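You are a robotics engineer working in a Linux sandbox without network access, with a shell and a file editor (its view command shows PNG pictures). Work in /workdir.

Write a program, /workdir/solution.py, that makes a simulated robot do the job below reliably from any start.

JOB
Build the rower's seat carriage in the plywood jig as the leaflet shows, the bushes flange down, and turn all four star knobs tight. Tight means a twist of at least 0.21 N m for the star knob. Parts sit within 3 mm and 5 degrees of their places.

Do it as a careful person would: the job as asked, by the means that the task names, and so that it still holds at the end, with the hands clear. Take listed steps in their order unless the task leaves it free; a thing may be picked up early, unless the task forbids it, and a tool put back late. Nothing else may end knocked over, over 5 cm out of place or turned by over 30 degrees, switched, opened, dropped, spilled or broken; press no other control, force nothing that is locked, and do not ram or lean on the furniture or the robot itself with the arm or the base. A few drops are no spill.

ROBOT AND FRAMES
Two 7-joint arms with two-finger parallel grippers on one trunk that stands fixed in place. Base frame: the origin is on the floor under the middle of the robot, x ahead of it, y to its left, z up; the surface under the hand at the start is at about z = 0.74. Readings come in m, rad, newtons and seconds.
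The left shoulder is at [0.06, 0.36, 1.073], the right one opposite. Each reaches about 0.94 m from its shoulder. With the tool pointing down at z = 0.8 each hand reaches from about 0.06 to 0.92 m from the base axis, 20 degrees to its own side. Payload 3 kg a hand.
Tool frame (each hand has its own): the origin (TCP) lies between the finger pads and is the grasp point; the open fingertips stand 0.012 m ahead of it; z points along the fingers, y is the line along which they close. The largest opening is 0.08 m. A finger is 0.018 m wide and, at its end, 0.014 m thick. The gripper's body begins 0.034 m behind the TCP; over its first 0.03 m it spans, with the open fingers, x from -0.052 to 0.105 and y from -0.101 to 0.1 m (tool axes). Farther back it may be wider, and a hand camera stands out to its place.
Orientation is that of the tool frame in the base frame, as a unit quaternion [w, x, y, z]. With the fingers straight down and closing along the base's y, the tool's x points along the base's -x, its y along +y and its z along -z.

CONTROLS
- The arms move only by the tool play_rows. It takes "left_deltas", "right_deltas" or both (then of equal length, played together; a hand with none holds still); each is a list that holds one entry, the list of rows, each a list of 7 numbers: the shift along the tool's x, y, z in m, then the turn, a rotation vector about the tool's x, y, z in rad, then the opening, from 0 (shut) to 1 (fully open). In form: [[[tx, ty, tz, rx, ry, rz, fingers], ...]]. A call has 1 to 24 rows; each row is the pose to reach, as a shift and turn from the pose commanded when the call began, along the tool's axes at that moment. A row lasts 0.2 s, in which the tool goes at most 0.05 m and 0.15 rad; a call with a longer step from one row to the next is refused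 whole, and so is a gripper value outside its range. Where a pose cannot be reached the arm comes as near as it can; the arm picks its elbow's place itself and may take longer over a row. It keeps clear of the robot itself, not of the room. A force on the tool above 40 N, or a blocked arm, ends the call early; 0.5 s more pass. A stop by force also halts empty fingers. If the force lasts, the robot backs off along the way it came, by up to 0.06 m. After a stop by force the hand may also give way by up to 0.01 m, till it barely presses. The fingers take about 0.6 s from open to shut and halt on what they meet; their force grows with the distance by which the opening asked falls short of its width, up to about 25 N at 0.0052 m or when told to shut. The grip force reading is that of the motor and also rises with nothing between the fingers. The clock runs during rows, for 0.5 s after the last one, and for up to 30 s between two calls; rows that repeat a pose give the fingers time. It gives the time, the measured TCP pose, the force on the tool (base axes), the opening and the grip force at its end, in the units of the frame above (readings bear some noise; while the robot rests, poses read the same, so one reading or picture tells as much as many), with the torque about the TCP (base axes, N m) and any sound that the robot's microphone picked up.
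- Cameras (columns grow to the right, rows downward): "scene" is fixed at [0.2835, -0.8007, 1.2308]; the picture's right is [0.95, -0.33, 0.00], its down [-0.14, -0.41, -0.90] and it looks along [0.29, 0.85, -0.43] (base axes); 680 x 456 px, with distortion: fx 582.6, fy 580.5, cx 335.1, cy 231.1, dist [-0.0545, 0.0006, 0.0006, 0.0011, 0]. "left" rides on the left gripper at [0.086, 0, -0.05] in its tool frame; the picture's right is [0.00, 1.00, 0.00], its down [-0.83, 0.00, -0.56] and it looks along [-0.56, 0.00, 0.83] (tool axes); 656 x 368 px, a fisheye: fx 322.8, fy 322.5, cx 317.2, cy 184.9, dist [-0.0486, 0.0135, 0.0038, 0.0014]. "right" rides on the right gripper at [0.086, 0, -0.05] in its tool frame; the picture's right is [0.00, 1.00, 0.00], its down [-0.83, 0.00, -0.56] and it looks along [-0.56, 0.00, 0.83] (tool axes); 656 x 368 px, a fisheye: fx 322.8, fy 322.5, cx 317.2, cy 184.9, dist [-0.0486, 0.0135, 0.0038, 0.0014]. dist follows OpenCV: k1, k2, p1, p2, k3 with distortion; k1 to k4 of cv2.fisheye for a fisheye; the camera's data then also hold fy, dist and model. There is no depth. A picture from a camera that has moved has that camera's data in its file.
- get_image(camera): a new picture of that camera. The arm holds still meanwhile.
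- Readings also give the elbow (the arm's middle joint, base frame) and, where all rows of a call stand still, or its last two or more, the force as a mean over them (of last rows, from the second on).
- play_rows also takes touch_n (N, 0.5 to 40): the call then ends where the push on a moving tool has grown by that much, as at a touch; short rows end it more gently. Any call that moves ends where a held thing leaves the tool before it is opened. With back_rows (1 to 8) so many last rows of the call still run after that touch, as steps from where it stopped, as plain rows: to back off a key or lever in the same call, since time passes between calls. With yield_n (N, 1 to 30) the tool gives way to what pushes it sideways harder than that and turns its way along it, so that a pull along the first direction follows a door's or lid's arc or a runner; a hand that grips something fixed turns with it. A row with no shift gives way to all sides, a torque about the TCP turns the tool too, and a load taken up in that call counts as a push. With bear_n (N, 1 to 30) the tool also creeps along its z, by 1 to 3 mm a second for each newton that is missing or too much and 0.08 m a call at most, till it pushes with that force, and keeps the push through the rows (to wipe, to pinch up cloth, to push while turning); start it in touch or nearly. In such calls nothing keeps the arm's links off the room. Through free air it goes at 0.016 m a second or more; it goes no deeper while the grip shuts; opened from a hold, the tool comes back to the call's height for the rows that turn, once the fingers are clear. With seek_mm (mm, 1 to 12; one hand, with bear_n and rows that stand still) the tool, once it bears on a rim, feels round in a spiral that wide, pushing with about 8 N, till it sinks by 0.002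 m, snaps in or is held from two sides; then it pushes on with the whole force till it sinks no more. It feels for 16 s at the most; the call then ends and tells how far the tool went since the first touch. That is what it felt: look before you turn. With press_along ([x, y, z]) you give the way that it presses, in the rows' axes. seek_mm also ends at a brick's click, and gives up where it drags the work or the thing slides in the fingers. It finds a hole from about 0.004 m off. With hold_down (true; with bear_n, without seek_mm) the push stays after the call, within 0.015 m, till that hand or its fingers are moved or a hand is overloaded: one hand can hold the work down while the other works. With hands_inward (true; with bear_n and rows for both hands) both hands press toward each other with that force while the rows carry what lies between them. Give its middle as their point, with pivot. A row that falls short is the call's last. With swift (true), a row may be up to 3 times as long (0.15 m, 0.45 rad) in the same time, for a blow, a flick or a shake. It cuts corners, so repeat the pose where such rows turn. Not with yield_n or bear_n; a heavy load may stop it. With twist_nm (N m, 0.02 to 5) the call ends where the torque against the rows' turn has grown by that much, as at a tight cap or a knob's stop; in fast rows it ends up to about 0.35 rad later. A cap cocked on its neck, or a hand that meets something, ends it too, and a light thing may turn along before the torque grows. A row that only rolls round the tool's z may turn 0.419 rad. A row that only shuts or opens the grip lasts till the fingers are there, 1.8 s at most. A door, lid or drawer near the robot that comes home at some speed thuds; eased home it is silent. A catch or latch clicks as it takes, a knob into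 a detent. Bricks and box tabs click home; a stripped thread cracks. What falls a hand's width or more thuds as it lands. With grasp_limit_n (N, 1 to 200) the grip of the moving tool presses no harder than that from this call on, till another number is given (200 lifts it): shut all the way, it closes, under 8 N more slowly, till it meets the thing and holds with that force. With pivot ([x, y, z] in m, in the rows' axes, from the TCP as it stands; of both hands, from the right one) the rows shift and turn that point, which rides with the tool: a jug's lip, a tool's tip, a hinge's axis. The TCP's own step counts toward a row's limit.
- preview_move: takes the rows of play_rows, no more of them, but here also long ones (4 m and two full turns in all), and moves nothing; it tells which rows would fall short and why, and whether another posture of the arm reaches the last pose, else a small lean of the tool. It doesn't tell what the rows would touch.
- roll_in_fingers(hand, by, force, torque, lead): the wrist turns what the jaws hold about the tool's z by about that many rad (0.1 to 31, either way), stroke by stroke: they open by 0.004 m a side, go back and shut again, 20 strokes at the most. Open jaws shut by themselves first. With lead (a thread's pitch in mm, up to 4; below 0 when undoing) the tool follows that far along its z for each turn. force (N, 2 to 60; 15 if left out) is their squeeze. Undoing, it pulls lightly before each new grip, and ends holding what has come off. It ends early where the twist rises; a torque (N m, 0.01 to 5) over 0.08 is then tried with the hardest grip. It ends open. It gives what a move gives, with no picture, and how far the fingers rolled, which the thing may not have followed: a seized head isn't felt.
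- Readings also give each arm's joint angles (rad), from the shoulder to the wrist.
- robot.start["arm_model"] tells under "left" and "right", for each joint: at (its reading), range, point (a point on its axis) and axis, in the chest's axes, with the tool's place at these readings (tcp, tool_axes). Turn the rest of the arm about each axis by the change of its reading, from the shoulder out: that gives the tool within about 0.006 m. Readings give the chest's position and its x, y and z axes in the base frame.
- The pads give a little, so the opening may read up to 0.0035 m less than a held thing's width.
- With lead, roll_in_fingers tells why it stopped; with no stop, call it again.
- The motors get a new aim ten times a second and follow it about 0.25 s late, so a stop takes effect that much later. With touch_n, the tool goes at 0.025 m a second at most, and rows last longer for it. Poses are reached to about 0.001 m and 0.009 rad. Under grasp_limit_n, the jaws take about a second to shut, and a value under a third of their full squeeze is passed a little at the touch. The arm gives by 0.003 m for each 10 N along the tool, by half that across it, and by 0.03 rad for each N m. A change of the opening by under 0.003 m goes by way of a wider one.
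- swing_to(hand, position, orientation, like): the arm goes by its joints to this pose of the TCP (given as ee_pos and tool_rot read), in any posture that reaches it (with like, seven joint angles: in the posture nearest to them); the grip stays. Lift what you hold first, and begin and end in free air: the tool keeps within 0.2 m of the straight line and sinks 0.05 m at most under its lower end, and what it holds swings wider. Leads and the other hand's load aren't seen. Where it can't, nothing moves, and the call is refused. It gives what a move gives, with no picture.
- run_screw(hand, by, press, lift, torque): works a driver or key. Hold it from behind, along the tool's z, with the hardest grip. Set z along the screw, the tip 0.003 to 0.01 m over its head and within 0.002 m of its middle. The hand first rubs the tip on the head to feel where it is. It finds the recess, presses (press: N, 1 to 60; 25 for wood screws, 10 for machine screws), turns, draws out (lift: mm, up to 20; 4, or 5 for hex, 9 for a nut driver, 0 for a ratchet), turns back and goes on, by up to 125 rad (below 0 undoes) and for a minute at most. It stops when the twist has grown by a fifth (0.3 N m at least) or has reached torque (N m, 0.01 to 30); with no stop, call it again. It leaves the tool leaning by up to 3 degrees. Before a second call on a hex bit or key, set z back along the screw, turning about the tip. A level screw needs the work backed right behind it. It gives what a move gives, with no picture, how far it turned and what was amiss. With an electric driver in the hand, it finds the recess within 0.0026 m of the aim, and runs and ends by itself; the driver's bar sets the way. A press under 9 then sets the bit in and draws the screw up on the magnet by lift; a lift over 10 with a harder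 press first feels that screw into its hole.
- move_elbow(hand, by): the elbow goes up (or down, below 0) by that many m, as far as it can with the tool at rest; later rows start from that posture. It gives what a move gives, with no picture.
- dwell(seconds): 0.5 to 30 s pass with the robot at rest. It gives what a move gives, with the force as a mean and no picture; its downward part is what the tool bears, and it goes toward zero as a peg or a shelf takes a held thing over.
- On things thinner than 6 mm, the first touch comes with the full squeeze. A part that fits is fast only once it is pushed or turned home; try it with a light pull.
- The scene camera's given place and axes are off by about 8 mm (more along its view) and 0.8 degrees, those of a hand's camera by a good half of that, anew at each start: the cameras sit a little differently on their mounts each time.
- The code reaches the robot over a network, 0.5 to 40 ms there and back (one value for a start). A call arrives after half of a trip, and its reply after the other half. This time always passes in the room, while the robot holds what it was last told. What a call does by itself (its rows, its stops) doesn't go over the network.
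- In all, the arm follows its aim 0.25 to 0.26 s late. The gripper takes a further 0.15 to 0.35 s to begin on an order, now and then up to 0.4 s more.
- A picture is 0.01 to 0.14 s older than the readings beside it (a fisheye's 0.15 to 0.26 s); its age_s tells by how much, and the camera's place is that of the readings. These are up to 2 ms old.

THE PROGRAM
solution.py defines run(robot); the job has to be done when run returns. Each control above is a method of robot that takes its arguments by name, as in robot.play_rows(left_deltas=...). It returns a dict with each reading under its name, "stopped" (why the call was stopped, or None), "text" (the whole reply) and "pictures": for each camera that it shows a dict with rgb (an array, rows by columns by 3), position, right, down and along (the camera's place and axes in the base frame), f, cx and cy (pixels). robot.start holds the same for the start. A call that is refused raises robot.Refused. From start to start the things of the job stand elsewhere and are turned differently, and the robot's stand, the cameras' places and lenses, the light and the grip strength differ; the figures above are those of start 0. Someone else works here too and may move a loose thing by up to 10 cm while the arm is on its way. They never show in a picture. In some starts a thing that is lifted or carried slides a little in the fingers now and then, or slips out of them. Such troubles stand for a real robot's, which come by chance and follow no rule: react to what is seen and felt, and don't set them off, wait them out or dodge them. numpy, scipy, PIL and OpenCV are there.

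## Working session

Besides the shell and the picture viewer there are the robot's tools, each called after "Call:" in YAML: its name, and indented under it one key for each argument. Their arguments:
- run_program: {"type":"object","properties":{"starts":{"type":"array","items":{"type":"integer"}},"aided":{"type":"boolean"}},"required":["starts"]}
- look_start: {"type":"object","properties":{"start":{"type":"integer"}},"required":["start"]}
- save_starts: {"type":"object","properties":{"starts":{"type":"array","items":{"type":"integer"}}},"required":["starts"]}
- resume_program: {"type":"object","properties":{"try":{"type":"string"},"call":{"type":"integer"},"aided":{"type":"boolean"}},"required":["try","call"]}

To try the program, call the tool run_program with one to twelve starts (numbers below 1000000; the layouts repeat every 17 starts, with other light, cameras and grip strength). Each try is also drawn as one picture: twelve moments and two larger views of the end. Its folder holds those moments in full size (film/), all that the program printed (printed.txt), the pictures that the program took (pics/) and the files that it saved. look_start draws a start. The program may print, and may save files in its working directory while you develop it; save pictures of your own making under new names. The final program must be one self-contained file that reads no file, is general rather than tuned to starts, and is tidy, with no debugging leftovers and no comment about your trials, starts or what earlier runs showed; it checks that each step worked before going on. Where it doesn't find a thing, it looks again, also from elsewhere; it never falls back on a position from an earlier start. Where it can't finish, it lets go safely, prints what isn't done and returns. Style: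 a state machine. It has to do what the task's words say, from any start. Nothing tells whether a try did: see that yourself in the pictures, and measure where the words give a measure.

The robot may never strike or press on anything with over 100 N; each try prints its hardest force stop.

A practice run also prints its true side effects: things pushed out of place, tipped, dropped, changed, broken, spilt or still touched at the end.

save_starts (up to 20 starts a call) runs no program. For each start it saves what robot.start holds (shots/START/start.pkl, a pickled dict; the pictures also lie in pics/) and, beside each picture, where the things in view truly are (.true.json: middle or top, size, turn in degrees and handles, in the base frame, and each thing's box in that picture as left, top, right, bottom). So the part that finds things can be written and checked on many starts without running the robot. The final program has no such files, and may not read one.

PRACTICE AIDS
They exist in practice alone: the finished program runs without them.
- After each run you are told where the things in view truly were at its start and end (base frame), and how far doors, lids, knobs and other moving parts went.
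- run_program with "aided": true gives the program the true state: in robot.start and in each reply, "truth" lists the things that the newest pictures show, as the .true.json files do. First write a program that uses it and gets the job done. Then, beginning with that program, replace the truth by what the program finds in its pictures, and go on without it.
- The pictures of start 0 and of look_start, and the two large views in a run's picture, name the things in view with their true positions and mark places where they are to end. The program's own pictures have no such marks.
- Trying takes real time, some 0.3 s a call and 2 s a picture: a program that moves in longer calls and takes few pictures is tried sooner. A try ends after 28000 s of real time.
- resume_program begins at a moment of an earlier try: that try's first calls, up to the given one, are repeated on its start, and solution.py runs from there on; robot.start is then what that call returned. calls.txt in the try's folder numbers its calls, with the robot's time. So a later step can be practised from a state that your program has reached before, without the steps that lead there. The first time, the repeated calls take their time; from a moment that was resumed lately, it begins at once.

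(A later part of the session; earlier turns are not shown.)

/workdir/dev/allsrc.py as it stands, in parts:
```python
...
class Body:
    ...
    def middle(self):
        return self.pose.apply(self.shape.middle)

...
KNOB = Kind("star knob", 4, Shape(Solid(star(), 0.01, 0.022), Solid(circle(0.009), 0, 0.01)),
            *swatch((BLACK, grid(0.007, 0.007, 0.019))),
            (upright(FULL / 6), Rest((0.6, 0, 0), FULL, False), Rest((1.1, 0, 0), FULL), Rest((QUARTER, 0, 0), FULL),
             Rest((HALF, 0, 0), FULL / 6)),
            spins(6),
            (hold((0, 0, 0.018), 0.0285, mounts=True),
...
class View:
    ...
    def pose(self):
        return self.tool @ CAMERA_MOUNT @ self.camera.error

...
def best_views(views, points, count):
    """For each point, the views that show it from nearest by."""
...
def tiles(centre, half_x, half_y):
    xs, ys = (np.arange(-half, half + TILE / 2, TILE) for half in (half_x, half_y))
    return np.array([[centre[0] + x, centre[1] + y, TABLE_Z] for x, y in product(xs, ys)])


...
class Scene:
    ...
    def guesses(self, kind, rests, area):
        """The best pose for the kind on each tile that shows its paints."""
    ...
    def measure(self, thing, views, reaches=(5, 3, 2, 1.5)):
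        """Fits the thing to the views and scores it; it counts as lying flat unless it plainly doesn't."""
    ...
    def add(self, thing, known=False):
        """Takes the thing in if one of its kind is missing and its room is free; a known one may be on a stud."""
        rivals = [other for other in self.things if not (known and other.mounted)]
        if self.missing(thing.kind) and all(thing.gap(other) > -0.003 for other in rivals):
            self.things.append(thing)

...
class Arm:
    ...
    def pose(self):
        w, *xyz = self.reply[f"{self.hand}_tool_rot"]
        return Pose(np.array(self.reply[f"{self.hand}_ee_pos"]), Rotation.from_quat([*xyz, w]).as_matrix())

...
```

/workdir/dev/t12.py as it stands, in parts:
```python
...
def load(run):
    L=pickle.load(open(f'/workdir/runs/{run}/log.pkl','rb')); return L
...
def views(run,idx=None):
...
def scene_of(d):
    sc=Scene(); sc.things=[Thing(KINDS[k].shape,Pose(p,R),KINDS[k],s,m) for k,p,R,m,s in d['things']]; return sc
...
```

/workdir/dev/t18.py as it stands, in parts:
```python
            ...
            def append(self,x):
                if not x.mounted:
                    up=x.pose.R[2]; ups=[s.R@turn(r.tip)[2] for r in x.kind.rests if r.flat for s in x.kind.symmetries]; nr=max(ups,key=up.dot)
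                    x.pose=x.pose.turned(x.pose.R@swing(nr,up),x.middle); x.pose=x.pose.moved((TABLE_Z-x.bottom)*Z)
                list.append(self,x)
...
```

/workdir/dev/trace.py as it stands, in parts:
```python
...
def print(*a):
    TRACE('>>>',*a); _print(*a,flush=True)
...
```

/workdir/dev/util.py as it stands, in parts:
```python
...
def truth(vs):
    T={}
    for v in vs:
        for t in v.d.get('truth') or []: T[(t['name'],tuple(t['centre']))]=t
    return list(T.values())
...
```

```bash
cd /workdir; cat src/m7*.py; cat dev/trace.py dev/drop.py dev/build.py dev/t12.py dev/t14.py
```

```text
# ---------------------------------------------------------------------------------------------
# The job

TIGHTENING_TORQUE, PROOF_TORQUE = 0.32, 0.25
MOST_STEPS, MOST_TROUBLES, MOST_MISSES = 260, 20, 4


class Job:
    """The state machine. Each state is a method that returns the next one, or None at the end."""

    def __init__(self, robot):
        self.arms = [Arm(robot, hand) for hand in HANDS]
        self.scene = Scene()
        self.planner = Planner(self.scene, self.arms)
        self.slots = leaflet_steps()
        self.pick = self.slot = self.seat = None
        self.troubles = self.surveys = self.misses = 0
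        self.unsure = False

    def run(self):
        state = self.find_jig
        for _ in range(MOST_STEPS):
            state = self.attempt(state)
            if state is None or self.troubles >= MOST_TROUBLES:
                break
        self.finish()

    def attempt(self, state):
        try:
            return state()
        except Trouble as trouble:
            print(f"In {state.__name__}: {trouble}.")
            self.troubles += 1
            self.unsure = True
            return self.recover

    def finish(self):
        """Puts down what is still held, takes the hands away and reports."""
        self.attempt(self.withdraw)
        for _ in range(2):
            if self.arm.load:
                self.attempt(self.set_down)
        self.attempt(self.leave)
        undone = [slot.kind.name for slot in self.slots if not slot.done]
        print("Not done: " + ", ".join(undone) + "." if undone else "The seat carriage is built.")

    # Helpers

    def due(self):
        """The slots of the leaflet's present step that are not done."""
        undone = [slot for slot in self.slots if not slot.done]
        return [slot for slot in undone if slot.kind is undone[0].kind]

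    def empty_slots(self, kind):
        return [slot for slot in self.slots if slot.kind is kind and not slot.part]

    def can_travel(self, arm, goal):
        return arm is not self.arm or self.planner.route(arm, goal) is not None

    def travel(self, arm, goal):
        """Takes an arm to a pose, after the other one has made way."""
        if arm is not self.arm:
            self.travel(self.arm, self.arm.park)
            self.arm = arm
        arm.raise_elbow()
        route = self.planner.route(arm, goal)
        try:
            if route is None:
                TRACE('staging', arm.hand, goal.p)
                self.get_ready()
                route = self.planner.route(arm, goal)
            if route is None:
                raise Trouble(f"the {arm.hand} arm has no clear way to {goal.p.round(3)}")
            arm.move(*route)
        except Trouble:
            if arm.holds_load or not arm.load:
                self.planner.failures.append((arm, goal))
            raise

    def get_ready(self):
        """Brings the working arm over the middle of its side, into the posture that plans start from."""
        arm = self.arm
        route = self.planner.route(arm, arm.ready)
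        if route is None:
            self.withdraw()
        else:
            arm.move(*route)
        if self.planner.swings(arm, arm.ready):
            arm.swing_to(arm.ready)

    def view_from(self, arm, poses):
        """A list with the view from the first of the poses that the arm gets to, or an empty one."""
        pose = first(pose for pose in islice(poses, 3) if self.can_travel(arm, pose))
        if pose is None:
            return []
        self.travel(arm, pose)
        return [arm.look()]

    def load_slid(self):
        """Looks how the part sits in the fingers, and tells whether it has slid there."""
        arm = self.arm
        view = arm.look()
        guesses = []
        for drop in np.arange(0, 0.021, 0.004):
            guess = carried(arm.load, view.tool.moved(-drop * Z))
            fit(guess, [view], [1e-5, 1e-5, 0.004, 1e-5, 1e-5, 1e-5], reaches=(8, 5, 3, 2, 1.5))
            guess.score = match(guess, [view])[0] - 5 * drop
            guesses.append(guess)
        part = max(guesses, key=lambda guess: guess.score)
        seen = view.tool.inverse() @ part.pose
        TRACE('load', view.tool.R @ (seen.apply(part.shape.middle) - arm.load.middle) * 1000, part.score)
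        slid = part.score > FAINT and arm.load.strays(seen) > 0.0025
        if slid:
            arm.load.pose = seen
        return slid

    def withdraw(self):
        """Lifts the hand gently, clear of the studs if it is among them; what is stuck is let go."""
        arm = self.arm
        among_studs = self.scene.jig and np.linalg.norm((arm.aim.p - self.scene.jig.pose.p)[:2]) < 0.15
        above = arm.aim.moved(np.clip(TABLE_Z + 0.15 - arm.aim.p[2], 0, 0.15 if among_studs else 0.06) * Z)
        if arm.holds_load and not arm.feel(above, 10):
            return
        if not arm.asked:
            arm.open_to(arm.opening + 0.01)
        arm.feel(above, 10)

    def leave(self):
        self.travel(self.arm, self.arm.park)

    # States

    def find_jig(self):
        """Looks for the jig from one place after another."""
        for arm in self.arms:
            arm.move(arm.park)
        for x, y in ((0.62, 0.04), (0.62, 0.16), (0.62, -0.08), (0.72, 0.04), (0.52, 0.04)):
            views = self.view_from(self.arm, self.planner.vantages(self.arm, np.array([x, y, TABLE_Z]), 0, 0.32))
            self.scene.search(JIG, JIG.rests, [(tile, views) for tile in tiles((x, y), 0.18, 0.24)], views, LIKELY)
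            if self.scene.jig:
                return self.calibrate
        raise Trouble("the jig is not to be seen")

    def calibrate(self):
        """Finds how each camera sits on its mount, and the jig's exact place, from views all round it."""
        jig = self.scene.jig
        for arm in sorted(self.arms, key=lambda arm: arm is not self.arm):
            side, views = SIDE[arm.hand], []
            for yaw, pitch, x, y in ((0, 0.3, 0, 0), (0, 0, -0.02, 0.09), (0, 0, -0.02, -0.07), (0, -0.25, 0, 0),
                                     (0.8, 0.1, -0.02, 0.02), (-0.8, 0.1, 0, 0), (-1.6, 0, 0, 0),
                                     (-1.6, 0.1, -0.09, 0), (-2.4, 0.3, 0, 0), (-3.1, 0.35, 0, 0)):
                R = tool_down(side * yaw, pitch)
                pose = Pose(jig.pose.p + (x, side * y, 0.025) - R @ CAMERA_MOUNT.apply(0.225 * Z), R)
                views += self.view_from(arm, [pose] if self.planner.reaches(arm, [pose]) else [])
            arm.camera.error = Pose(np.zeros(3))
            fit(jig, views, [0.01, 0.01, 0.001, 1e-4, 1e-4, 0.05], reaches=(20, 14, 10, 6, 4, 3, 2, 2, 1.5, 1.5),
                camera=arm.camera)
            TRACE('jig', jig.pose.p, turn_vector(jig.pose.R), match(jig, views), len(views))
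            if match(jig, views)[0] < LIKELY:
                raise Trouble("the jig doesn't look the same from all sides")
        jig.mounted = True
        return self.survey

    def survey(self):
        """Looks over the whole table, each time from somewhat other places."""
        centre, views = self.scene.jig.pose.p, []
        shift = 0.03 * np.array([-(self.surveys % 2), (self.surveys + 1) % 3 - 1, 0])
        self.surveys += 1
        self.unsure = False
        for arm in sorted(self.arms, key=lambda arm: arm is not self.arm):
            for row, y in enumerate((0.09, 0.27, 0.43)):
                for x in (0.07, -0.1, -0.27)[::(-1) ** row]:
                    poses = (Pose(centre + shift + (x - back, SIDE[arm.hand] * y, 0.25), tool_down(0, pitch))
                             for pitch, back in ((0.25, 0), (0.1, 0.03), (0, 0.06), (0, 0.1)))
                    views += self.view_from(arm, (pose for pose in poses if self.planner.reaches(arm, [pose])))
        self.scene.follow_jig(views)
        for slot in self.due():
            part = self.scene.at_slot(slot, best_views(views, centre[None], 6)[0])
            TRACE('slot', slot.kind.name, (part.pose.p - self.scene.jig.pose.apply(slot.place)) * 1000, part.score)
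            self.scene.enter(slot, part)
        self.scene.update(views, centre + 0.015 * X, 0.36, 0.555)
        TRACE('survey', len(views), *[(t.kind.name, t.middle, t.score) for t in self.scene.things if t.score < 0.5 or t.pose.R[2, 2] < 0.9999], 'missing', [k.name for k in FIXTURES + PARTS if self.scene.missing(k)])
        return self.choose

    def choose(self):
        """Decides what to do next."""
        if self.unsure:
            return self.survey
        slots = self.due()
        if not slots:
            return None
        self.slot = first(slot for slot in slots if slot.part)
        if self.slot:
            return self.regrip
        self.pick = self.rescue() or self.next_pick(slots)
        if self.pick:
            if self.pick.grip.purpose is not Purpose.MOUNT:
                del self.planner.failures[:1]
            return self.approach
        print(f"No {slots[0].kind.name} can be picked as things stand.")
        self.planner.failures.clear()
        self.misses += 1
        return self.survey if self.misses < MOST_MISSES else None

    def rescue(self):
        """A pick that moves a knob away while the carriage doesn't wall it in yet."""
        carriage, slots = Body(FINISHED_CARRIAGE, self.scene.jig.pose), self.empty_slots(KNOB)
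        knobs = [knob for knob in self.scene.loose(KNOB) if self.empty_slots(COVER) and carriage.gap(knob, 0.1) < 0.1
                 and not self.planner.direct(knob, slots, extra=[carriage])]
        return first(self.planner.detour(knob, slots, margins) for margins in (ROOMY, TIGHT) for knob in knobs)

    def next_pick(self, slots):
        """A pick that fills one of the slots, else one that sets a part up again or makes room round it."""
        planner = self.planner
        things = sorted(self.scene.loose(slots[0].kind), key=lambda thing: self.arm.distance_to(thing.pose))
        neighbours = [other for thing in things for kind in PARTS for other in self.scene.loose(kind)
                      if other not in things and thing.gap(other, 0.08) < 0.08]

        def options():
            for margins in (ROOMY, TIGHT):
                yield from (planner.direct(thing, slots, margins) for thing in things)
                yield from (planner.detour(thing, self.empty_slots(thing.kind), margins) for thing in things + neighbours)
            yield from (planner.detour(thing, slots, ROOMY + TIGHT, Purpose.SHIFT) for thing in things)

        return first(options())

    def approach(self):
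        """Looks at the chosen thing from close by, and plans again with what shows."""
        arm, thing, tool = self.pick.arm, self.pick.thing, self.pick.grip.tool
        yaw = arm.kinematics.yaw_and_lean(tool)[0]
        views = self.view_from(arm, self.planner.vantages(arm, thing.anchor, yaw + 0.7 * np.sign(-0.8 * SIDE[arm.hand] - yaw)))
        self.travel(arm, tool.backed(0.06))
        views.append(arm.look())
        self.scene.update(views, thing.middle, 0.15, 0.15)
        TRACE('approach', thing.kind.name, thing.middle, thing.score, *[match(thing, [view], self.scene.others(thing))[0] for view in views])
        if self.scene.shown(thing, views[-1:]) and match(thing, views[-1:], self.scene.others(thing))[0] < 0.2:
            self.scene.update(views[-1:], thing.middle, 0.15, 0.15)
        if thing not in self.scene.things:
            print(f"The {thing.kind.name} is no longer where it was.")
            return self.survey if self.scene.missing(thing.kind) else self.choose
        self.pick = self.planner.again(self.pick)
        return self.grasp if self.pick else self.choose

    def grasp(self):
        """Takes the thing and lifts it off the table."""
        pick, arm, tool = self.pick, self.arm, self.pick.grip.tool
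        arm.open_to(pick.opening)
        arm.move(tool.backed(0.05))
        arm.settle(tool.backed(0.05), 0.0015)
        touched = arm.feel(tool, creep=0.008)
        if touched and arm.distance_to(tool) > 0.004:
            self.planner.failures.append((arm, tool))
            raise Trouble(f"the hand didn't get to the {pick.thing.kind.name}")
        arm.settle(tool.backed(arm.distance_to(tool) + 0.001) if touched else tool)
        error = (arm.pose.inverse() @ tool).p * (1, 0, 1)
        arm.shut()
        TRACE('grasp', arm.hand, arm.kinematics.yaw_and_lean(tool), 'margin', pick.margin, touched, error * 1000, arm.opening)
        if abs(arm.opening - pick.grip.width) > pick.grip.slack:
            self.planner.failures.append((arm, tool))
            raise Trouble(f"the fingers shut to {arm.opening:.3f} m, not on the {pick.thing.kind.name}")
        self.scene.things.remove(pick.thing)
        arm.load, arm.load_width = Thing.of(pick.thing.kind, pick.grip.load.pose.moved(error)), arm.opening
        if arm.feel(arm.aim.moved(0.03 * Z), 12):
            arm.open_to(pick.opening)
            raise Trouble(f"the {pick.thing.kind.name} doesn't come away")
        return self.carry

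    def carry(self):
        """Takes the part over its slot, if its turn has come and the grip suits."""
        arm, slots = self.arm, self.due()
        suits = arm.load.kind is slots[0].kind and self.pick.grip.purpose is not Purpose.SHIFT
        plan = suits and self.planner.mounting(arm, arm.load, arm.load_width, slots, self.slot)
        if not plan:
            return self.set_down
        self.slot, self.seat = plan
        above = self.seat.moved((STUD_TOP - self.slot.place[2] + 0.022) * Z)
        self.travel(arm, above)
        arm.settle(above, 0.002)
        return self.carry if self.load_slid() else self.mount

    def mount(self):
        """Lowers the part onto its stud or dowels, feeling for them if it doesn't slip on by itself."""
        arm, slot, seat = self.arm, self.slot, self.seat
        before = seat.moved((slot.entry + 0.006) * Z)
        self.planner.failures.append((arm, seat))
        if arm.feel(before):
            raise Trouble(f"the {slot.kind.name} met something above its place")
        arm.settle(before)
        arm.feel(seat.moved(-0.005 * Z))
        TRACE('felt', (arm.pose.p - seat.p) * 1000)
        if arm.pose.p[2] - seat.p[2] > 0.002:
            arm.seek()
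            TRACE('sought', (arm.pose.p - seat.p) * 1000, arm.reply['stopped'] is not None)
        if slot.kind is not KNOB and 0.002 < arm.pose.p[2] - seat.p[2] < slot.entry - 0.003:
            arm.feel(arm.aim.moved((seat.p[2] - arm.aim.p[2] - 0.002) * Z), 10)
            TRACE('pushed', (arm.pose.p - seat.p) * 1000)
        offset = arm.pose.p - seat.p
        if slot.kind is KNOB:
            if not 0.003 < offset[2] < 0.012 or np.linalg.norm(offset[:2]) > 0.003:
                raise Trouble("the knob doesn't sit on its stud")
            return self.tighten
        if offset[2] > 0.006:
            raise Trouble(f"the {slot.kind.name} doesn't go home")
        arm.open_to(arm.load_width + 0.01)
        return self.inspect

    def regrip(self):
        """Brings the open fingers down round a knob that is on its stud but not known to be tight."""
        arm, knob, hold = self.arm, self.slot.part, KNOB.holds[0]
        tool = min((knob.pose @ symmetry @ hold.tool for symmetry in KNOB.symmetries), key=arm.strain)
        self.seat = tool.moved((self.scene.jig.pose.apply(self.slot.place)[2] - knob.pose.p[2]) * Z)
        self.travel(arm, tool.backed(0.05))
        arm.open_to(hold.width + 0.016)
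        if arm.feel(tool):
            raise Trouble("the hand didn't get round the knob")
        arm.settle(tool)
        return self.tighten

    def tighten(self):
        """Screws the knob down, and proves it tight with a twist of its own."""
        arm = self.arm
        for _ in range(6):
            risen = arm.roll(TIGHTENING_TORQUE)
            TRACE('roll', (arm.pose.p - self.seat.p) * 1000, [l for l in arm.reply['text'].split('\n') if not l.startswith(('clock', 'left_', 'right_', 'chest', 'stops so')) and 'joints allow' not in l])
            if risen or arm.pose.p[2] < self.seat.p[2] - 0.004:
                arm.shut()
                gripped = abs(arm.opening - KNOB.holds[0].width) < 0.005
                self.slot.tight = gripped and arm.twist(PROOF_TORQUE)
                TRACE('proof', arm.reply['stopped'], arm.reply[arm.hand + '_ft_torque'], arm.opening)
                if self.slot.tight or not gripped or not risen:
                    break
        arm.open_to(0.04)
        if not self.slot.tight:
            raise Trouble("the knob doesn't get tight")
        return self.inspect

    def inspect(self):
        """Draws back from the slot and looks whether the part sits in it, in doubt from more sides."""
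        arm, slot, jig = self.arm, self.slot, self.scene.jig
        arm.move(arm.aim.moved((jig.pose.p[2] + 0.13 - arm.aim.p[2]) * Z), step=0.015)
        arm.open_to(WIDEST)
        views = [arm.look()]
        for yaw in (0.5, -1.7, None):
            part = self.scene.at_slot(slot, views)
            TRACE('inspect', slot.kind.name, (part.pose.p - jig.pose.apply(slot.place)) * 1000, part.score)
            if yaw is None or part.score > SURE and self.scene.is_home(part, slot):
                break
            views += self.view_from(arm, self.planner.vantages(arm, part.middle, yaw * SIDE[arm.hand]))
        self.scene.enter(slot, part)
        if not slot.done:
            raise Trouble(f"the {slot.kind.name} is not in its place")
        self.planner.failures.clear()
        self.misses = 0
        return self.choose

    def set_down(self):
        """Stands the held part on a free spot, as fit for mounting as the grip allows, or else where it was."""
        arm, kind = self.arm, self.arm.load.kind
        self.load_slid()
        spots = self.planner.free_spots(arm.aim.p, None)
        tools = chain(*(self.planner.put_downs(arm, arm.load, arm.load_width, up, spots, self.empty_slots(kind) if assured else None)
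                        for up, assured in ways_to_stand(self.pick.thing, self.pick.grip.purpose)))
        tool = first(tool for tool in islice(tools, 8) if self.can_travel(arm, tool.moved(0.03 * Z))) or self.pick.grip.tool
        TRACE('set down', kind.name, tool.p, arm.kinematics.yaw_and_lean(tool))
        self.travel(arm, tool.moved(0.03 * Z))
        arm.feel(tool.moved(-0.012 * Z), 3, creep=0.018)
        TRACE('touched', (arm.pose.p - tool.p) * 1000)
        thing = carried(arm.load, arm.pose)
        self.scene.things.append(thing)
        arm.open_to(arm.load_width + 0.014)
        arm.move(arm.aim.backed(0.05), step=0.01)
        arm.open_to(WIDEST)
        self.scene.update([arm.look()], thing.middle, 0.06, 0.06)
        return self.choose

    def recover(self):
        """Gets the hand clear after a trouble, and takes up the work from what it then finds."""
        if not (self.scene.jig and self.scene.jig.mounted):
            self.scene.things.clear()
            return self.find_jig
        self.withdraw()
        if self.arm.load:
            return self.set_down
        self.arm.open_to(WIDEST)
        return self.survey


def run(robot):
    Job(robot).run()
import time,pickle,inspect
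np.set_printoptions(precision=4,suppress=True,linewidth=200)
_T0=time.time(); _LOG=[]; _STATE={}; _CALLS=[]
_LIMIT=4500
def TRACE(*a):
    def f(x):
        if isinstance(x,np.ndarray): return str(np.round(x,1 if np.abs(x).max()>3 else 3))
        if isinstance(x,float): return f'{x:.3g}'
        if isinstance(x,tuple): return '('+' '.join(map(f,x))+')'
        return str(x)
    _STATE['out'].write(' '.join([f'[{time.time()-_T0:4.0f} v{len(_LOG)} c{len(_CALLS)}]',*map(f,a)])+'\n'); _STATE['out'].flush()
_print=print
def print(*a):
    TRACE('>>>',*a); _print(*a,flush=True)
class _Robot:
    def __init__(self,r): self.r=r; self.start=r.start; self.Refused=r.Refused
    def __getattr__(self,name):
        def call(**k):
            if time.time()-_T0>_LIMIT: raise SystemExit('watchdog')
            rec=dict(name=name,args=k,stack=[f.function for f in inspect.stack(0)[1:7]]); _CALLS.append(rec)
            r=getattr(self.r,name)(**k)
            rec.update({a:b for a,b in r.items() if a not in('pictures','arm_model','truth')})
            return r
        return call
def _look2(self):
    self.rest()
    r=self.robot.get_image(camera=self.hand); d=dict(r['pictures'][self.hand]); p=self.pose; del d['rgb']
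    d.update(name=inspect.stack(0)[1].function,stack=[f.function for f in inspect.stack(0)[1:5]],cam=self.hand,tool=(p.p,p.R),opening=self.opening,truth=r.get('truth'),err=(self.camera.error.p,self.camera.error.R),
             load=(self.load.kind.name,self.load.pose.p,self.load.pose.R) if self.load else None,q=self.angles,call=len(_CALLS),
             things=[(t.kind.name,t.pose.p,t.pose.R,t.mounted,t.score) for t in _STATE['job'].scene.things])
    _LOG.append(d)
    return View(r['pictures'][self.hand],self.camera,p.p,self.opening)
Arm.look=_look2
def run(robot):
    _STATE['out']=open('trace.txt','w')
    job=_STATE['job']=Job(_Robot(robot))
    try: job.run()
    finally:
        print('end',round(time.time()-_T0),job.arm.reply['clock'],'troubles',job.troubles)
        pickle.dump(_LOG,open('log.pkl','wb')); pickle.dump(_CALLS,open('calls.pkl','wb'))
MOST_STEPS, MOST_TROUBLES = 400, 30
_DROPS={}
_move=Arm.move
def _move2(self,*goals,step=0.04):
    stack=[f.function for f in inspect.stack(0)[1:4]]
    if 'rng' not in _STATE:
        rng=_STATE['rng']=np.random.default_rng(int(abs(sum(self.robot.start['left_joint angles']))*1e4+self.robot.start['pictures']['left']['f']*100))
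        for i in rng.choice(6,3,replace=False,p=[.25,.17,.12,.1,.24,.12]): _DROPS[PARTS[i]]=rng.integers(PARTS[i].count)
        TRACE('drops',{k.name:int(v) for k,v in _DROPS.items()})
    if self.load and stack[:2]==['travel','carry'] and self.load.kind in _DROPS:
        k=self.load.kind; _DROPS[k]-=1
        if _DROPS[k]<0:
            del _DROPS[k]
            poses=[pose for start,goal in zip((self.aim,*goals),goals) for pose in self.kinematics.line(start,goal,step)]
            n=int(_STATE['rng'].integers(len(poses)//4,len(poses)))
            skip=max(0,n-18)
            if skip: self.play(poses[:skip])
            poses=poses[skip:n+3]; n-=skip
            steps=[self.aim.inverse()@g for g in poses]
            rows=[np.r_[s.p,turn_vector(s.R),0 if i<n-1 else min(1,(self.load_width+0.006)/WIDEST)].tolist() for i,s in enumerate(steps)]
            self.call('play_rows',**{f'{self.hand}_deltas':[rows]}); self.aim=poses[-1].squared()
            TRACE('DROP',k.name,poses[n].p)
            self.play([self.aim]*5)
    _move(self,*goals,step=step)
Arm.move=_move2
import sys,glob
def build(files,out):
    open(out,'w').write('\n\n'.join(open(f).read() for f in files))
if __name__=='__main__':
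    build(sys.argv[2:],sys.argv[1])
from t5 import *
def load(run):
    L=pickle.load(open(f'/workdir/runs/{run}/log.pkl','rb')); return L
def job_at(run,i,n):
    L=load(run); job=mk(n); job.scene.things=[Thing(KINDS[k].shape,Pose(p,R),KINDS[k],s,m) for k,p,R,m,s in L[i]['things']]
    for s in job.slots: s.part=first(t for t in job.scene.things if t.mounted and job.scene.is_at(t,s))
    return job
def views(run,idx=None):
    L=load(run); fs=sorted((f for f in glob.glob(f'/workdir/runs/{run}/pics/*.png') if not os.path.basename(f).startswith('000')),key=lambda f:int(os.path.basename(f).split('_')[0]))
    assert len(fs)==len(L),(len(fs),len(L))
    cams={h:Camera() for h in HANDS}; vs={}
    first5={h:[i for i,d in enumerate(L) if d['cam']==h][:5] for h in HANDS}
    want=sorted(set(range(len(L)) if idx is None else idx(L) if callable(idx) else idx)|set(first5['left'])|set(first5['right']))
    for i in want:
        d=L[i]; d['rgb']=cv2.imread(fs[i])[...,::-1]; v=View(d,cams[d['cam']],np.array(d['tool'][0]),d['opening']); v.d=d; vs[i]=v
    for h in HANDS: cams[h].error=Pose(*[d for d in L if d['cam']==h][-1]['err'])
    return L,vs
def scene_of(d):
    sc=Scene(); sc.things=[Thing(KINDS[k].shape,Pose(p,R),KINDS[k],s,m) for k,p,R,m,s in d['things']]; return sc
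if __name__=='__main__':
    job=job_at('013_start19',100,2); pl=job.planner; a=job.arms[0]; jig=job.scene.jig
    for th in job.scene.loose(BUSH):
        print(jig.pose.local(th.pose.p),jig.pose.local(th.pose.apply(0.052*Z)),th.pose.R[:,2])
        res=[]
        for g in grips_on(th,False):
            obs=pl.obstacles(a,th); op=g.width+0.008
            gaps=[min((hand_at(g.tool.backed(b),op).gap(o,0.02),getattr(getattr(o,'kind',None),'name','x')) for o in obs) for b in (0,0.025)]
            st=[bool(standing(g.load,g.width,up)) for up in th.kind.stands]
            if any(st): res.append((round(min(gaps)[0]*1000,1),min(gaps)[1],round(g.back*1000,1),round(np.degrees(np.arccos(-g.tool.R[2,2]))),g.tool.R[:,0].round(1),g.load.pose.local(np.zeros(3)).round(3),st,[pl.reaches(a,[g.tool]) for a in job.arms],round(hand_at(g.tool,op).gap(th)*1000,1)))
        for r in sorted(res,key=lambda r:-r[0])[:15]: print('    ',r)
from t12 import *
def replay(run,a,n):
    L,vs=views(run,range(a,a+18)); assert all('survey' in L[i]['stack'] for i in range(a,a+18)),[L[i]['name'] for i in range(a-1,a+19)]
    job=job_at(run,a+17,n); g=[vs[i] for i in range(a,a+18)]; sc=job.scene; old=list(sc.things); t=time.time()
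    for s in job.slots: s.tight=True
    sc.update(g,sc.jig.pose.p+0.015*X,0.36,0.555); t=time.time()-t
    T=truth(g); out=[]
    for th in sc.things:
        if th.kind in PARTS and not th.mounted:
            c=[np.array(x['centre']) for x in T if KN.get(x['name']) is th.kind]; e=min((th.middle-x for x in c),key=np.linalg.norm) if c else np.full(3,np.nan)
            if th not in old or np.linalg.norm(e)>0.002: out.append((th.kind.name,th.middle.round(3).tolist(),th.pose.R[2].round(2).tolist(),round(float(th.score),2),(e*1000).round(1).tolist()))
    print(run,a,f'{t:.0f}s',out,'missing',[k.name for k in PARTS if sc.missing(k)],flush=True)
    t=time.time(); p=job.due() and job.next_pick(job.due())
    print('    ',f'{time.time()-t:.0f}s','NONE' if not p else f'{p.thing.kind.name} {p.thing.middle} {p.arm.hand} mount {(p.grip.purpose is Purpose.MOUNT)} m{p.margin} w{p.grip.width} back {p.grip.back:.4f} tilt{np.degrees(np.arccos(min(1,-p.grip.tool.R[2,2]))):.0f}',flush=True)
    return job
if __name__=='__main__':
    for x in sys.argv[1:]:
        r,s,a=x.split(':'); replay(f'{r}_start{s}',int(a),2)
```

```bash
cd /workdir; grep -n "v18[0-9] \|v19[0-9] \|v20[0-9] \|v21[0-9] " runs/016_start50/trace.txt | cut -c1-330; cat dev/t5.py | head -80
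```

```text
154:[1561 v180 c947] approach star knob [0.575 0.22  0.751] 0.782 0.768 0.795
155:[1567 v180 c960] grasp left (0.345 [ 0. -0.  0.]) margin 0.012 False [-0.376  0.    -0.698] 0.0281
156:[1570 v180 c962] DROP star knob [0.663 0.064 0.858]
157:[1570 v180 c963] >>> In carry: the star knob left the fingers.
158:[1595 v189 c994] off [-0.3 -4.2 -0.8] {}
159:[1595 v189 c994] elbow 0.259 [-0.286 -0.819  0.271  2.824  0.227  1.127 -0.194] [ 0.362 -0.36   1.048] 1.42e+03
160:[1595 v189 c995]   now 0.126 [-0.143 -0.798  0.134  2.826  0.11   1.112 -0.101] [ 0.362 -0.361  1.048] 1.49e+03
161:[1617 v198 c1022] follow jig [-0.518 -0.289  0.   ] 0.848 [0.662] [0.671]
162:[1619 v198 c1022] slot star knob [0.009 0.008 2.872] 0.0218
163:[1621 v198 c1022] slot star knob [0.  0.  4.7] 0.0168
164:[1623 v198 c1022] slot star knob [ 0.  -0.   3.3] 0.0231
165:[1632 v198 c1022] survey 18 (leaflet [ 0.975 -0.069  0.873] 0.684) (star knob [0.523 0.348 0.75 ] 0.505) missing []
166:[1640 v200 c1029] approach star knob [0.518 0.239 0.751] 0.808 0.821 0.795
167:[1644 v200 c1035] grasp left (-0.0631 [-0.  0.  0.]) margin 0.012 False [ 0.008  0.    -0.299] 0.0283
168:[1650 v201 c1042] load [ 0.    -0.     0.456] 0.861
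169:[1656 v201 c1050] felt [-0.7  0.9  6.3]
170:[1683 v201 c1051] sought [-0.9  0.5  6.2] False
171:[1736 v201 c1052] roll [-0.2 -0.8  3.1] ['fingers rolled: 18.85', 'strokes: 7']
172:[1787 v201 c1053] roll [-0.083 -0.546  1.673] ['fingers rolled: 15.708', 'strokes: 6']
173:[1807 v201 c1054] roll [-0.083 -0.746  1.573] ['fingers rolled: 0.209', 'strokes: 2', 'stopped: the twist at the wrist rose to the torque asked for']
174:[1810 v201 c1056] proof stopped in row 3 (left hand): the torque grew by the amount asked; the commanded pose is now the measured one [0.19, 0.13, -0.02] 0.0283
175:[1813 v202 c1061] inspect star knob [-0.107 -0.034 -0.423] 0.795
176:[1818 v204 c1067] approach star knob [0.825 0.266 0.751] 0.783 0.775 0.791
177:[1824 v204 c1079] grasp left (-0.11 [ 0.  0. -0.]) margin 0.012 False [-0.408 -0.    -0.099] 0.0283
178:[1830 v205 c1084] load [-0.    -0.     0.356] 0.813
179:[1835 v205 c1092] felt [0.3 0.  6.3]
180:[1859 v205 c1093] sought [-0.3  0.8  6.5] False
181:[1916 v205 c1094] roll [-0.4  0.3  4.2] ['fingers rolled: 19.024', 'strokes: 7']
182:[1976 v205 c1095] roll [-0.239 -0.093 -0.526] ['fingers rolled: 15.01', 'strokes: 7', 'stopped: it turns too hard, or the strokes slip, at about 0.28 N m']
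183:[2014 v205 c1096] roll [-0.639 -0.293  0.474] ['fingers rolled: 1.745', 'strokes: 5', 'stopped: the twist at the wrist rose to the torque asked for']
184:[2018 v205 c1098] proof stopped in row 3 (left hand): the torque grew by the amount asked; the commanded pose is now the measured one [-0.3, 0.09, -0.01] 0.031
185:[2022 v206 c1103] inspect star knob [-0.027 -0.082 -0.519] 0.844
186:[2022 v206 c1103] elbow 0.378 [ 0.044  0.702  0.609  1.73  -0.499  0.874 -2.154] [ 0.618 -0.001  0.871] 1.97e+03
187:[2022 v206 c1104]   now 0.137 [ 0.361  0.613  0.239  1.744 -0.185  0.81  -2.339] [ 0.618 -0.002  0.871] 1.97e+03
188:[2027 v208 c1110] approach star knob [0.523 0.35  0.751] 0.356 0.37 0.416
189:[2027 v208 c1110] >>> The star knob is no longer where it was.
190:[2032 v210 c1116] approach star knob [0.522 0.349 0.75 ] 0.403 0.481 0.324
191:[2037 v210 c1126] grasp left (1.37 [-0.196 -0.1    0.   ]) margin 0.012 False [ 0.386 -0.    -0.221] 0.0309
192:[2044 v211 c1133] load [ 0.     0.    -0.301] 0.213
193:[2049 v211 c1140] felt [-0.   0.4  6.4]
194:[2073 v211 c1141] off [-14.6   1.7  -6.3] {'bear_n': 6, 'seek_mm': 4, 'press_along': [-7.3986578725089885e-06, -1.3855297093318304e-05, 0.9999999998766453]}
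195:[2073 v211 c1141] sought [-14.6   2.1   0.1] False
196:[2073 v211 c1141] >>> In mount: the knob doesn't sit on its stud.
197:[2075 v211 c1142] off [-1.3  0.2 -4.5] {'touch_n': 10}
198:[2077 v212 c1144] load [ 0.     0.    -0.508] 0.407
199:[2077 v212 c1144] set down star knob [ 0.46 -0.    0.76] (-0.785 [ 0. -0.  0.])
200:[2080 v212 c1146] touched [-2.373  1.573  0.506]
from util import *
FAILS=[]
class Rb:
    class Refused(Exception): pass
KINDS={k.name:k for k in FIXTURES+PARTS}
def mk(n,noise=0):
    rb=Rb(); rb.start=pickle.load(open(f'/workdir/shots/{n}/start.pkl','rb')); job=Job(rb)
    job.scene.things=[Thing.of(KINDS[k],Pose(p,R)) for k,p,R in pickle.load(open(f'/workdir/dev/scene_{n}.pkl','rb'))]
    job.scene.jig.mounted=True
    rng=np.random.default_rng(noise)
    for t in job.scene.things if noise else ():
        if not t.mounted: t.pose=t.pose.turned(Z*rng.normal()*0.02/(1+t.shape.radius*50),t.middle).moved(rng.normal(size=3)*[0.001,0.001,0])
    for a in job.arms: tele(a,a.park,True)
    return job
def setq(a,q):
    a.reply=dict(a.reply); a.reply[a.hand+'_joint angles']=q
def tele(a,P,fresh=False):
    k=a.kinematics; q=None if fresh else a.angles
    for p in [P] if fresh else k.line(a.aim,P):
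        n=k.solve(p,q); q=q if n is None else n
    a.aim=P; setq(a,q)
def _move(a,*goals,step=0.04):
    for g in goals: tele(a,g)
def _raise(a,swivel=0.2):
    k=a.kinematics
    if abs(k.swivel(a.angles))>swivel:
        c=k.solve(a.aim)
        if c is not None:
            q=k.solve(a.aim,(a.angles+c)/2)
            if q is not None and a.angles[3]>1.1: setq(a,q)
Arm.swing_to=lambda a,P: tele(a,P,True); Job.withdraw=lambda j: None; Arm.move=_move; Arm.raise_elbow=_raise
import util
OUT=[]
util.TRACE=lambda *a: OUT.append('stage') if a[0]=='staging' else None
def go(job,a,P,tag,out):
    try: job.travel(a,P)
    except Trouble: out.append(f'NOROUTE:{tag}'); FAILS.append((a.hand,a.aim,P,list(job.scene.things),a.load,a.angles)); job.planner.failures.clear(); tele(a,P,True)
    out+=[o+':'+tag for o in OUT]; OUT.clear()
def survey(job,out):
    n=[]; Arm.look=lambda a: n.append(a.hand); job.scene.follow_jig=lambda v: 1/0
    try: job.survey()
    except ZeroDivisionError: pass
    except Trouble as t: out.append(f'SURVEY {t}')
    out.append(f"views{n.count('left')}+{n.count('right')}"); out+=OUT; OUT.clear()
def play(job):
    out=[]; survey(job,out)
    for it in range(24):
        slots=job.due()
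        if not slots: break
        t=time.time(); p=job.rescue(); res=bool(p); p=p or job.next_pick(slots)
        if not p: out.append('STUCK '+slots[0].kind.name); break
        a=p.arm
        if a is not job.arm: go(job,job.arm,job.arm.park,'park',out); job.arm=a
        yaw=a.kinematics.yaw_and_lean(p.grip.tool)[0]; v=first(v for v in islice(job.planner.vantages(a,p.thing.anchor,yaw+0.7*np.sign(-0.8*SIDE[a.hand]-yaw)),3) if job.can_travel(a,v))
        if v is None: out.append('novantage')
        else: go(job,a,v,'vantage',out)
        go(job,a,p.grip.tool.backed(0.06),'hover',out)
        if not job.planner.again(p): out.append('AGAINFAIL')
        job.scene.things.remove(p.thing); a.load=p.grip.load; a.reply=dict(a.reply); a.reply[a.hand+'_opening']=p.grip.width; tele(a,p.grip.tool.moved(0.03*Z))
        k=p.thing.kind; m=k is slots[0].kind and p.grip.purpose is not Purpose.SHIFT and job.planner.mounting(a,a.load,p.grip.width,slots); mg=round(p.margin*1000)
        if m:
            slot,seat=m; go(job,a,seat.moved((STUD_TOP-slot.place[2]+0.022)*Z),'mount',out); th=carried(a.load,seat); th.mounted=slot.tight=True; slot.part=th; a.load=None; job.scene.things.append(th); tele(a,seat.moved((0.87-seat.p[2])*Z))
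            out.append(k.name.split()[0][:2]+a.hand[0].upper()+(str(mg) if mg<12 else '')+('' if (p.grip.purpose is Purpose.MOUNT) else '*'))
        else:
            spots=job.planner.free_spots(a.aim.p,None)
            tools=chain(*(job.planner.put_downs(a,a.load,p.grip.width,up,spots,job.empty_slots(k) if sl else None) for up,sl in ways_to_stand(p.thing,p.grip.purpose)))
            tool=first(tool for tool in islice(tools,8) if job.can_travel(a,tool.moved(0.03*Z)))
            if tool is None: out.append('NOPUT'); break
            go(job,a,tool.moved(0.03*Z),'put',out); th=carried(a.load,tool); a.load=None; job.scene.things.append(th); tele(a,tool.backed(0.05))
            out.append(f"[{'rescue ' if res else ''}{k.name} {a.hand} m{mg} {p.thing.middle[:2].round(2)} tilt {np.degrees(np.arccos(min(1,-p.grip.tool.R[2,2]))):.0f}->{np.degrees(np.arccos(min(1,-tool.R[2,2]))):.0f} at {th.middle[:2].round(2)} up {th.pose.R[2,2]:.1f} {time.time()-t:.0f}s]")
    survey(job,out); go(job,job.arm,job.arm.park,'park',out)
    return out
if __name__=='__main__':
    for n in sys.argv[1:]:
        t=time.time(); out=play(mk(*map(int,n.split(':')))); print(n,f'{time.time()-t:.0f}s',' '.join(out),flush=True)
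```

```bash
cd /workdir/dev; cat > t19.py <<'EOF'
from t12 import *
L,vs=views('016_start50',list(range(180,198))+[206,207,208,209])
print([ (x['name'],np.round(x['centre'],4),x.get('tilt'),x.get('turn')) for x in truth([vs[207]]) if 'knob' in x['name']])
for idx in (range(180,198),[206,207],[208,209]):
    g=[vs[i] for i in idx]; sc=scene_of(L[idx[-1]])
    k=[t for t in sc.things if t.kind is KNOB and np.linalg.norm(t.middle[:2]-(0.523,0.349))<0.02]
    for t in k: sc.things.remove(t); print('old',t.middle,t.pose.R[:,2],t.score)
    spots=tiles((0.523,0.349),0.03,0.03)
    area=[(tile, seen) for tile, seen in zip(spots, best_views(g, spots + 0.02 * Z, 4)) if seen]
    for rest in KNOB.rests:
        gs=sorted(sc.guesses(KNOB,[rest],area),key=lambda t:-t.score)[:2]
        for t in gs:
            s=t.score; sc.measure(t,g,(4,3,2,1.5)); print('  ',rest.tip,round(s,2),t.middle.round(4),t.pose.R[:,2].round(2),round(t.score,3))
EOF
python3 t19.py
```

```text
[('star knob', array([0.523, 0.347, 0.753]), 57, None), ('star knob', array([0.685, 0.025, 0.829]), 0, None), ('star knob', array([ 0.619, -0.001,  0.829]), 0, None), ('star knob', array([ 0.684, -0.125,  0.829]), 0, None)]
   (0, 0, 0) 0.43 [0.523  0.3483 0.7496] [-0.17  0.16  0.97] 0.502
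   (1.1, 0, 0) 0.61 [0.5227 0.3458 0.7532] [-0.23  0.86  0.45] 0.611
   (1.1, 0, 0) 0.08 [0.5021 0.3448 0.7532] [0.71 0.54 0.45] 0.034
   (1.5707963267948966, 0, 0) 0.36 [0.524  0.3496 0.7543] [-0.19 -0.98 -0.  ] 0.312
   (1.5707963267948966, 0, 0) 0.2 [0.5158 0.347  0.7543] [-0.97  0.26 -0.  ] 0.156
   (3.141592653589793, 0, 0) 0.35 [0.5231 0.3499 0.751 ] [ 0.  0. -1.] 0.255
old [0.522  0.3479 0.751 ] [0. 0. 1.] 0.34115125853251205
   (0, 0, 0) 0.44 [0.5222 0.3504 0.751 ] [0. 0. 1.] 0.468
   (1.1, 0, 0) 0.64 [0.5233 0.3463 0.7532] [-0.21  0.87  0.45] 0.784
   (1.1, 0, 0) 0.17 [0.5192 0.3555 0.7532] [0.37 0.81 0.45] 0.207
   (1.5707963267948966, 0, 0) 0.35 [0.5228 0.349  0.7568] [-0.43  0.9  -0.01] 0.378
   (1.5707963267948966, 0, 0) 0.25 [0.5228 0.3552 0.7543] [-0.19  0.98 -0.  ] 0.244
   (3.141592653589793, 0, 0) 0.3 [0.5217 0.3488 0.751 ] [ 0.  0. -1.] 0.26
old [0.5213 0.3497 0.7515] [-0.0351  0.2074  0.9776] 0.543980816186958
   (0, 0, 0) 0.37 [0.5221 0.3472 0.751 ] [0. 0. 1.] 0.384
   (1.1, 0, 0) 0.48 [0.5228 0.3467 0.7529] [-0.2   0.81  0.55] 0.746
   (1.5707963267948966, 0, 0) 0.3 [0.5201 0.3495 0.7543] [ 1.   -0.07 -0.  ] 0.283
   (1.5707963267948966, 0, 0) 0.19 [0.5142 0.3485 0.7543] [-0.97 -0.24 -0.  ] 0.175
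   (3.141592653589793, 0, 0) 0.28 [0.527  0.3492 0.751 ] [ 0.  0. -1.] 0.295
```

```bash
cd /workdir; python3 - <<'EOF'
import glob,pickle,numpy as np,collections,re
S=collections.defaultdict(list)
for f in glob.glob('runs/01[36]_start*/log.pkl'):
    L=pickle.load(open(f,'rb')); seen=set()
    for d in L:
        for k,p,R,m,s in d['things']:
            if not m and (k,round(float(s),6)) not in seen and s>0:
                seen.add((k,round(float(s),6))); S[k,abs(R[2,2])>0.999].append(s)
for k,v in sorted(S.items()): print(k,len(v),np.percentile(v,[0,2,10,25,50,90]).round(2))
EOF
```

```text
('bush', np.False_) 37 [0.33 0.37 0.43 0.47 0.54 0.74]
('bush', np.True_) 188 [0.45 0.54 0.6  0.64 0.69 0.79]
('cover plate', np.False_) 79 [0.73 0.8  0.82 0.84 0.87 0.9 ]
('cover plate', np.True_) 49 [0.77 0.78 0.82 0.83 0.85 0.87]
('jig', np.True_) 24 [0.42 0.43 0.43 0.54 0.68 0.73]
('large roller', np.False_) 6 [0.8  0.8  0.8  0.8  0.81 0.83]
('large roller', np.True_) 128 [0.38 0.63 0.7  0.76 0.78 0.84]
('leaflet', np.False_) 93 [0.32 0.58 0.7  0.74 0.77 0.81]
('peg board', np.True_) 201 [0.63 0.66 0.68 0.7  0.72 0.77]
('plate rest', np.True_) 104 [0.61 0.66 0.74 0.75 0.76 0.8 ]
('seat block', np.False_) 5 [0.74 0.75 0.77 0.82 0.82 0.95]
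('seat block', np.True_) 158 [0.77 0.8  0.82 0.83 0.85 0.9 ]
('small roller', np.False_) 10 [0.8  0.8  0.82 0.83 0.85 0.91]
('small roller', np.True_) 217 [0.6  0.81 0.86 0.9  0.91 0.94]
('star knob', np.False_) 23 [0.46 0.47 0.5  0.56 0.62 0.79]
('star knob', np.True_) 745 [0.34 0.67 0.72 0.74 0.76 0.82]
```

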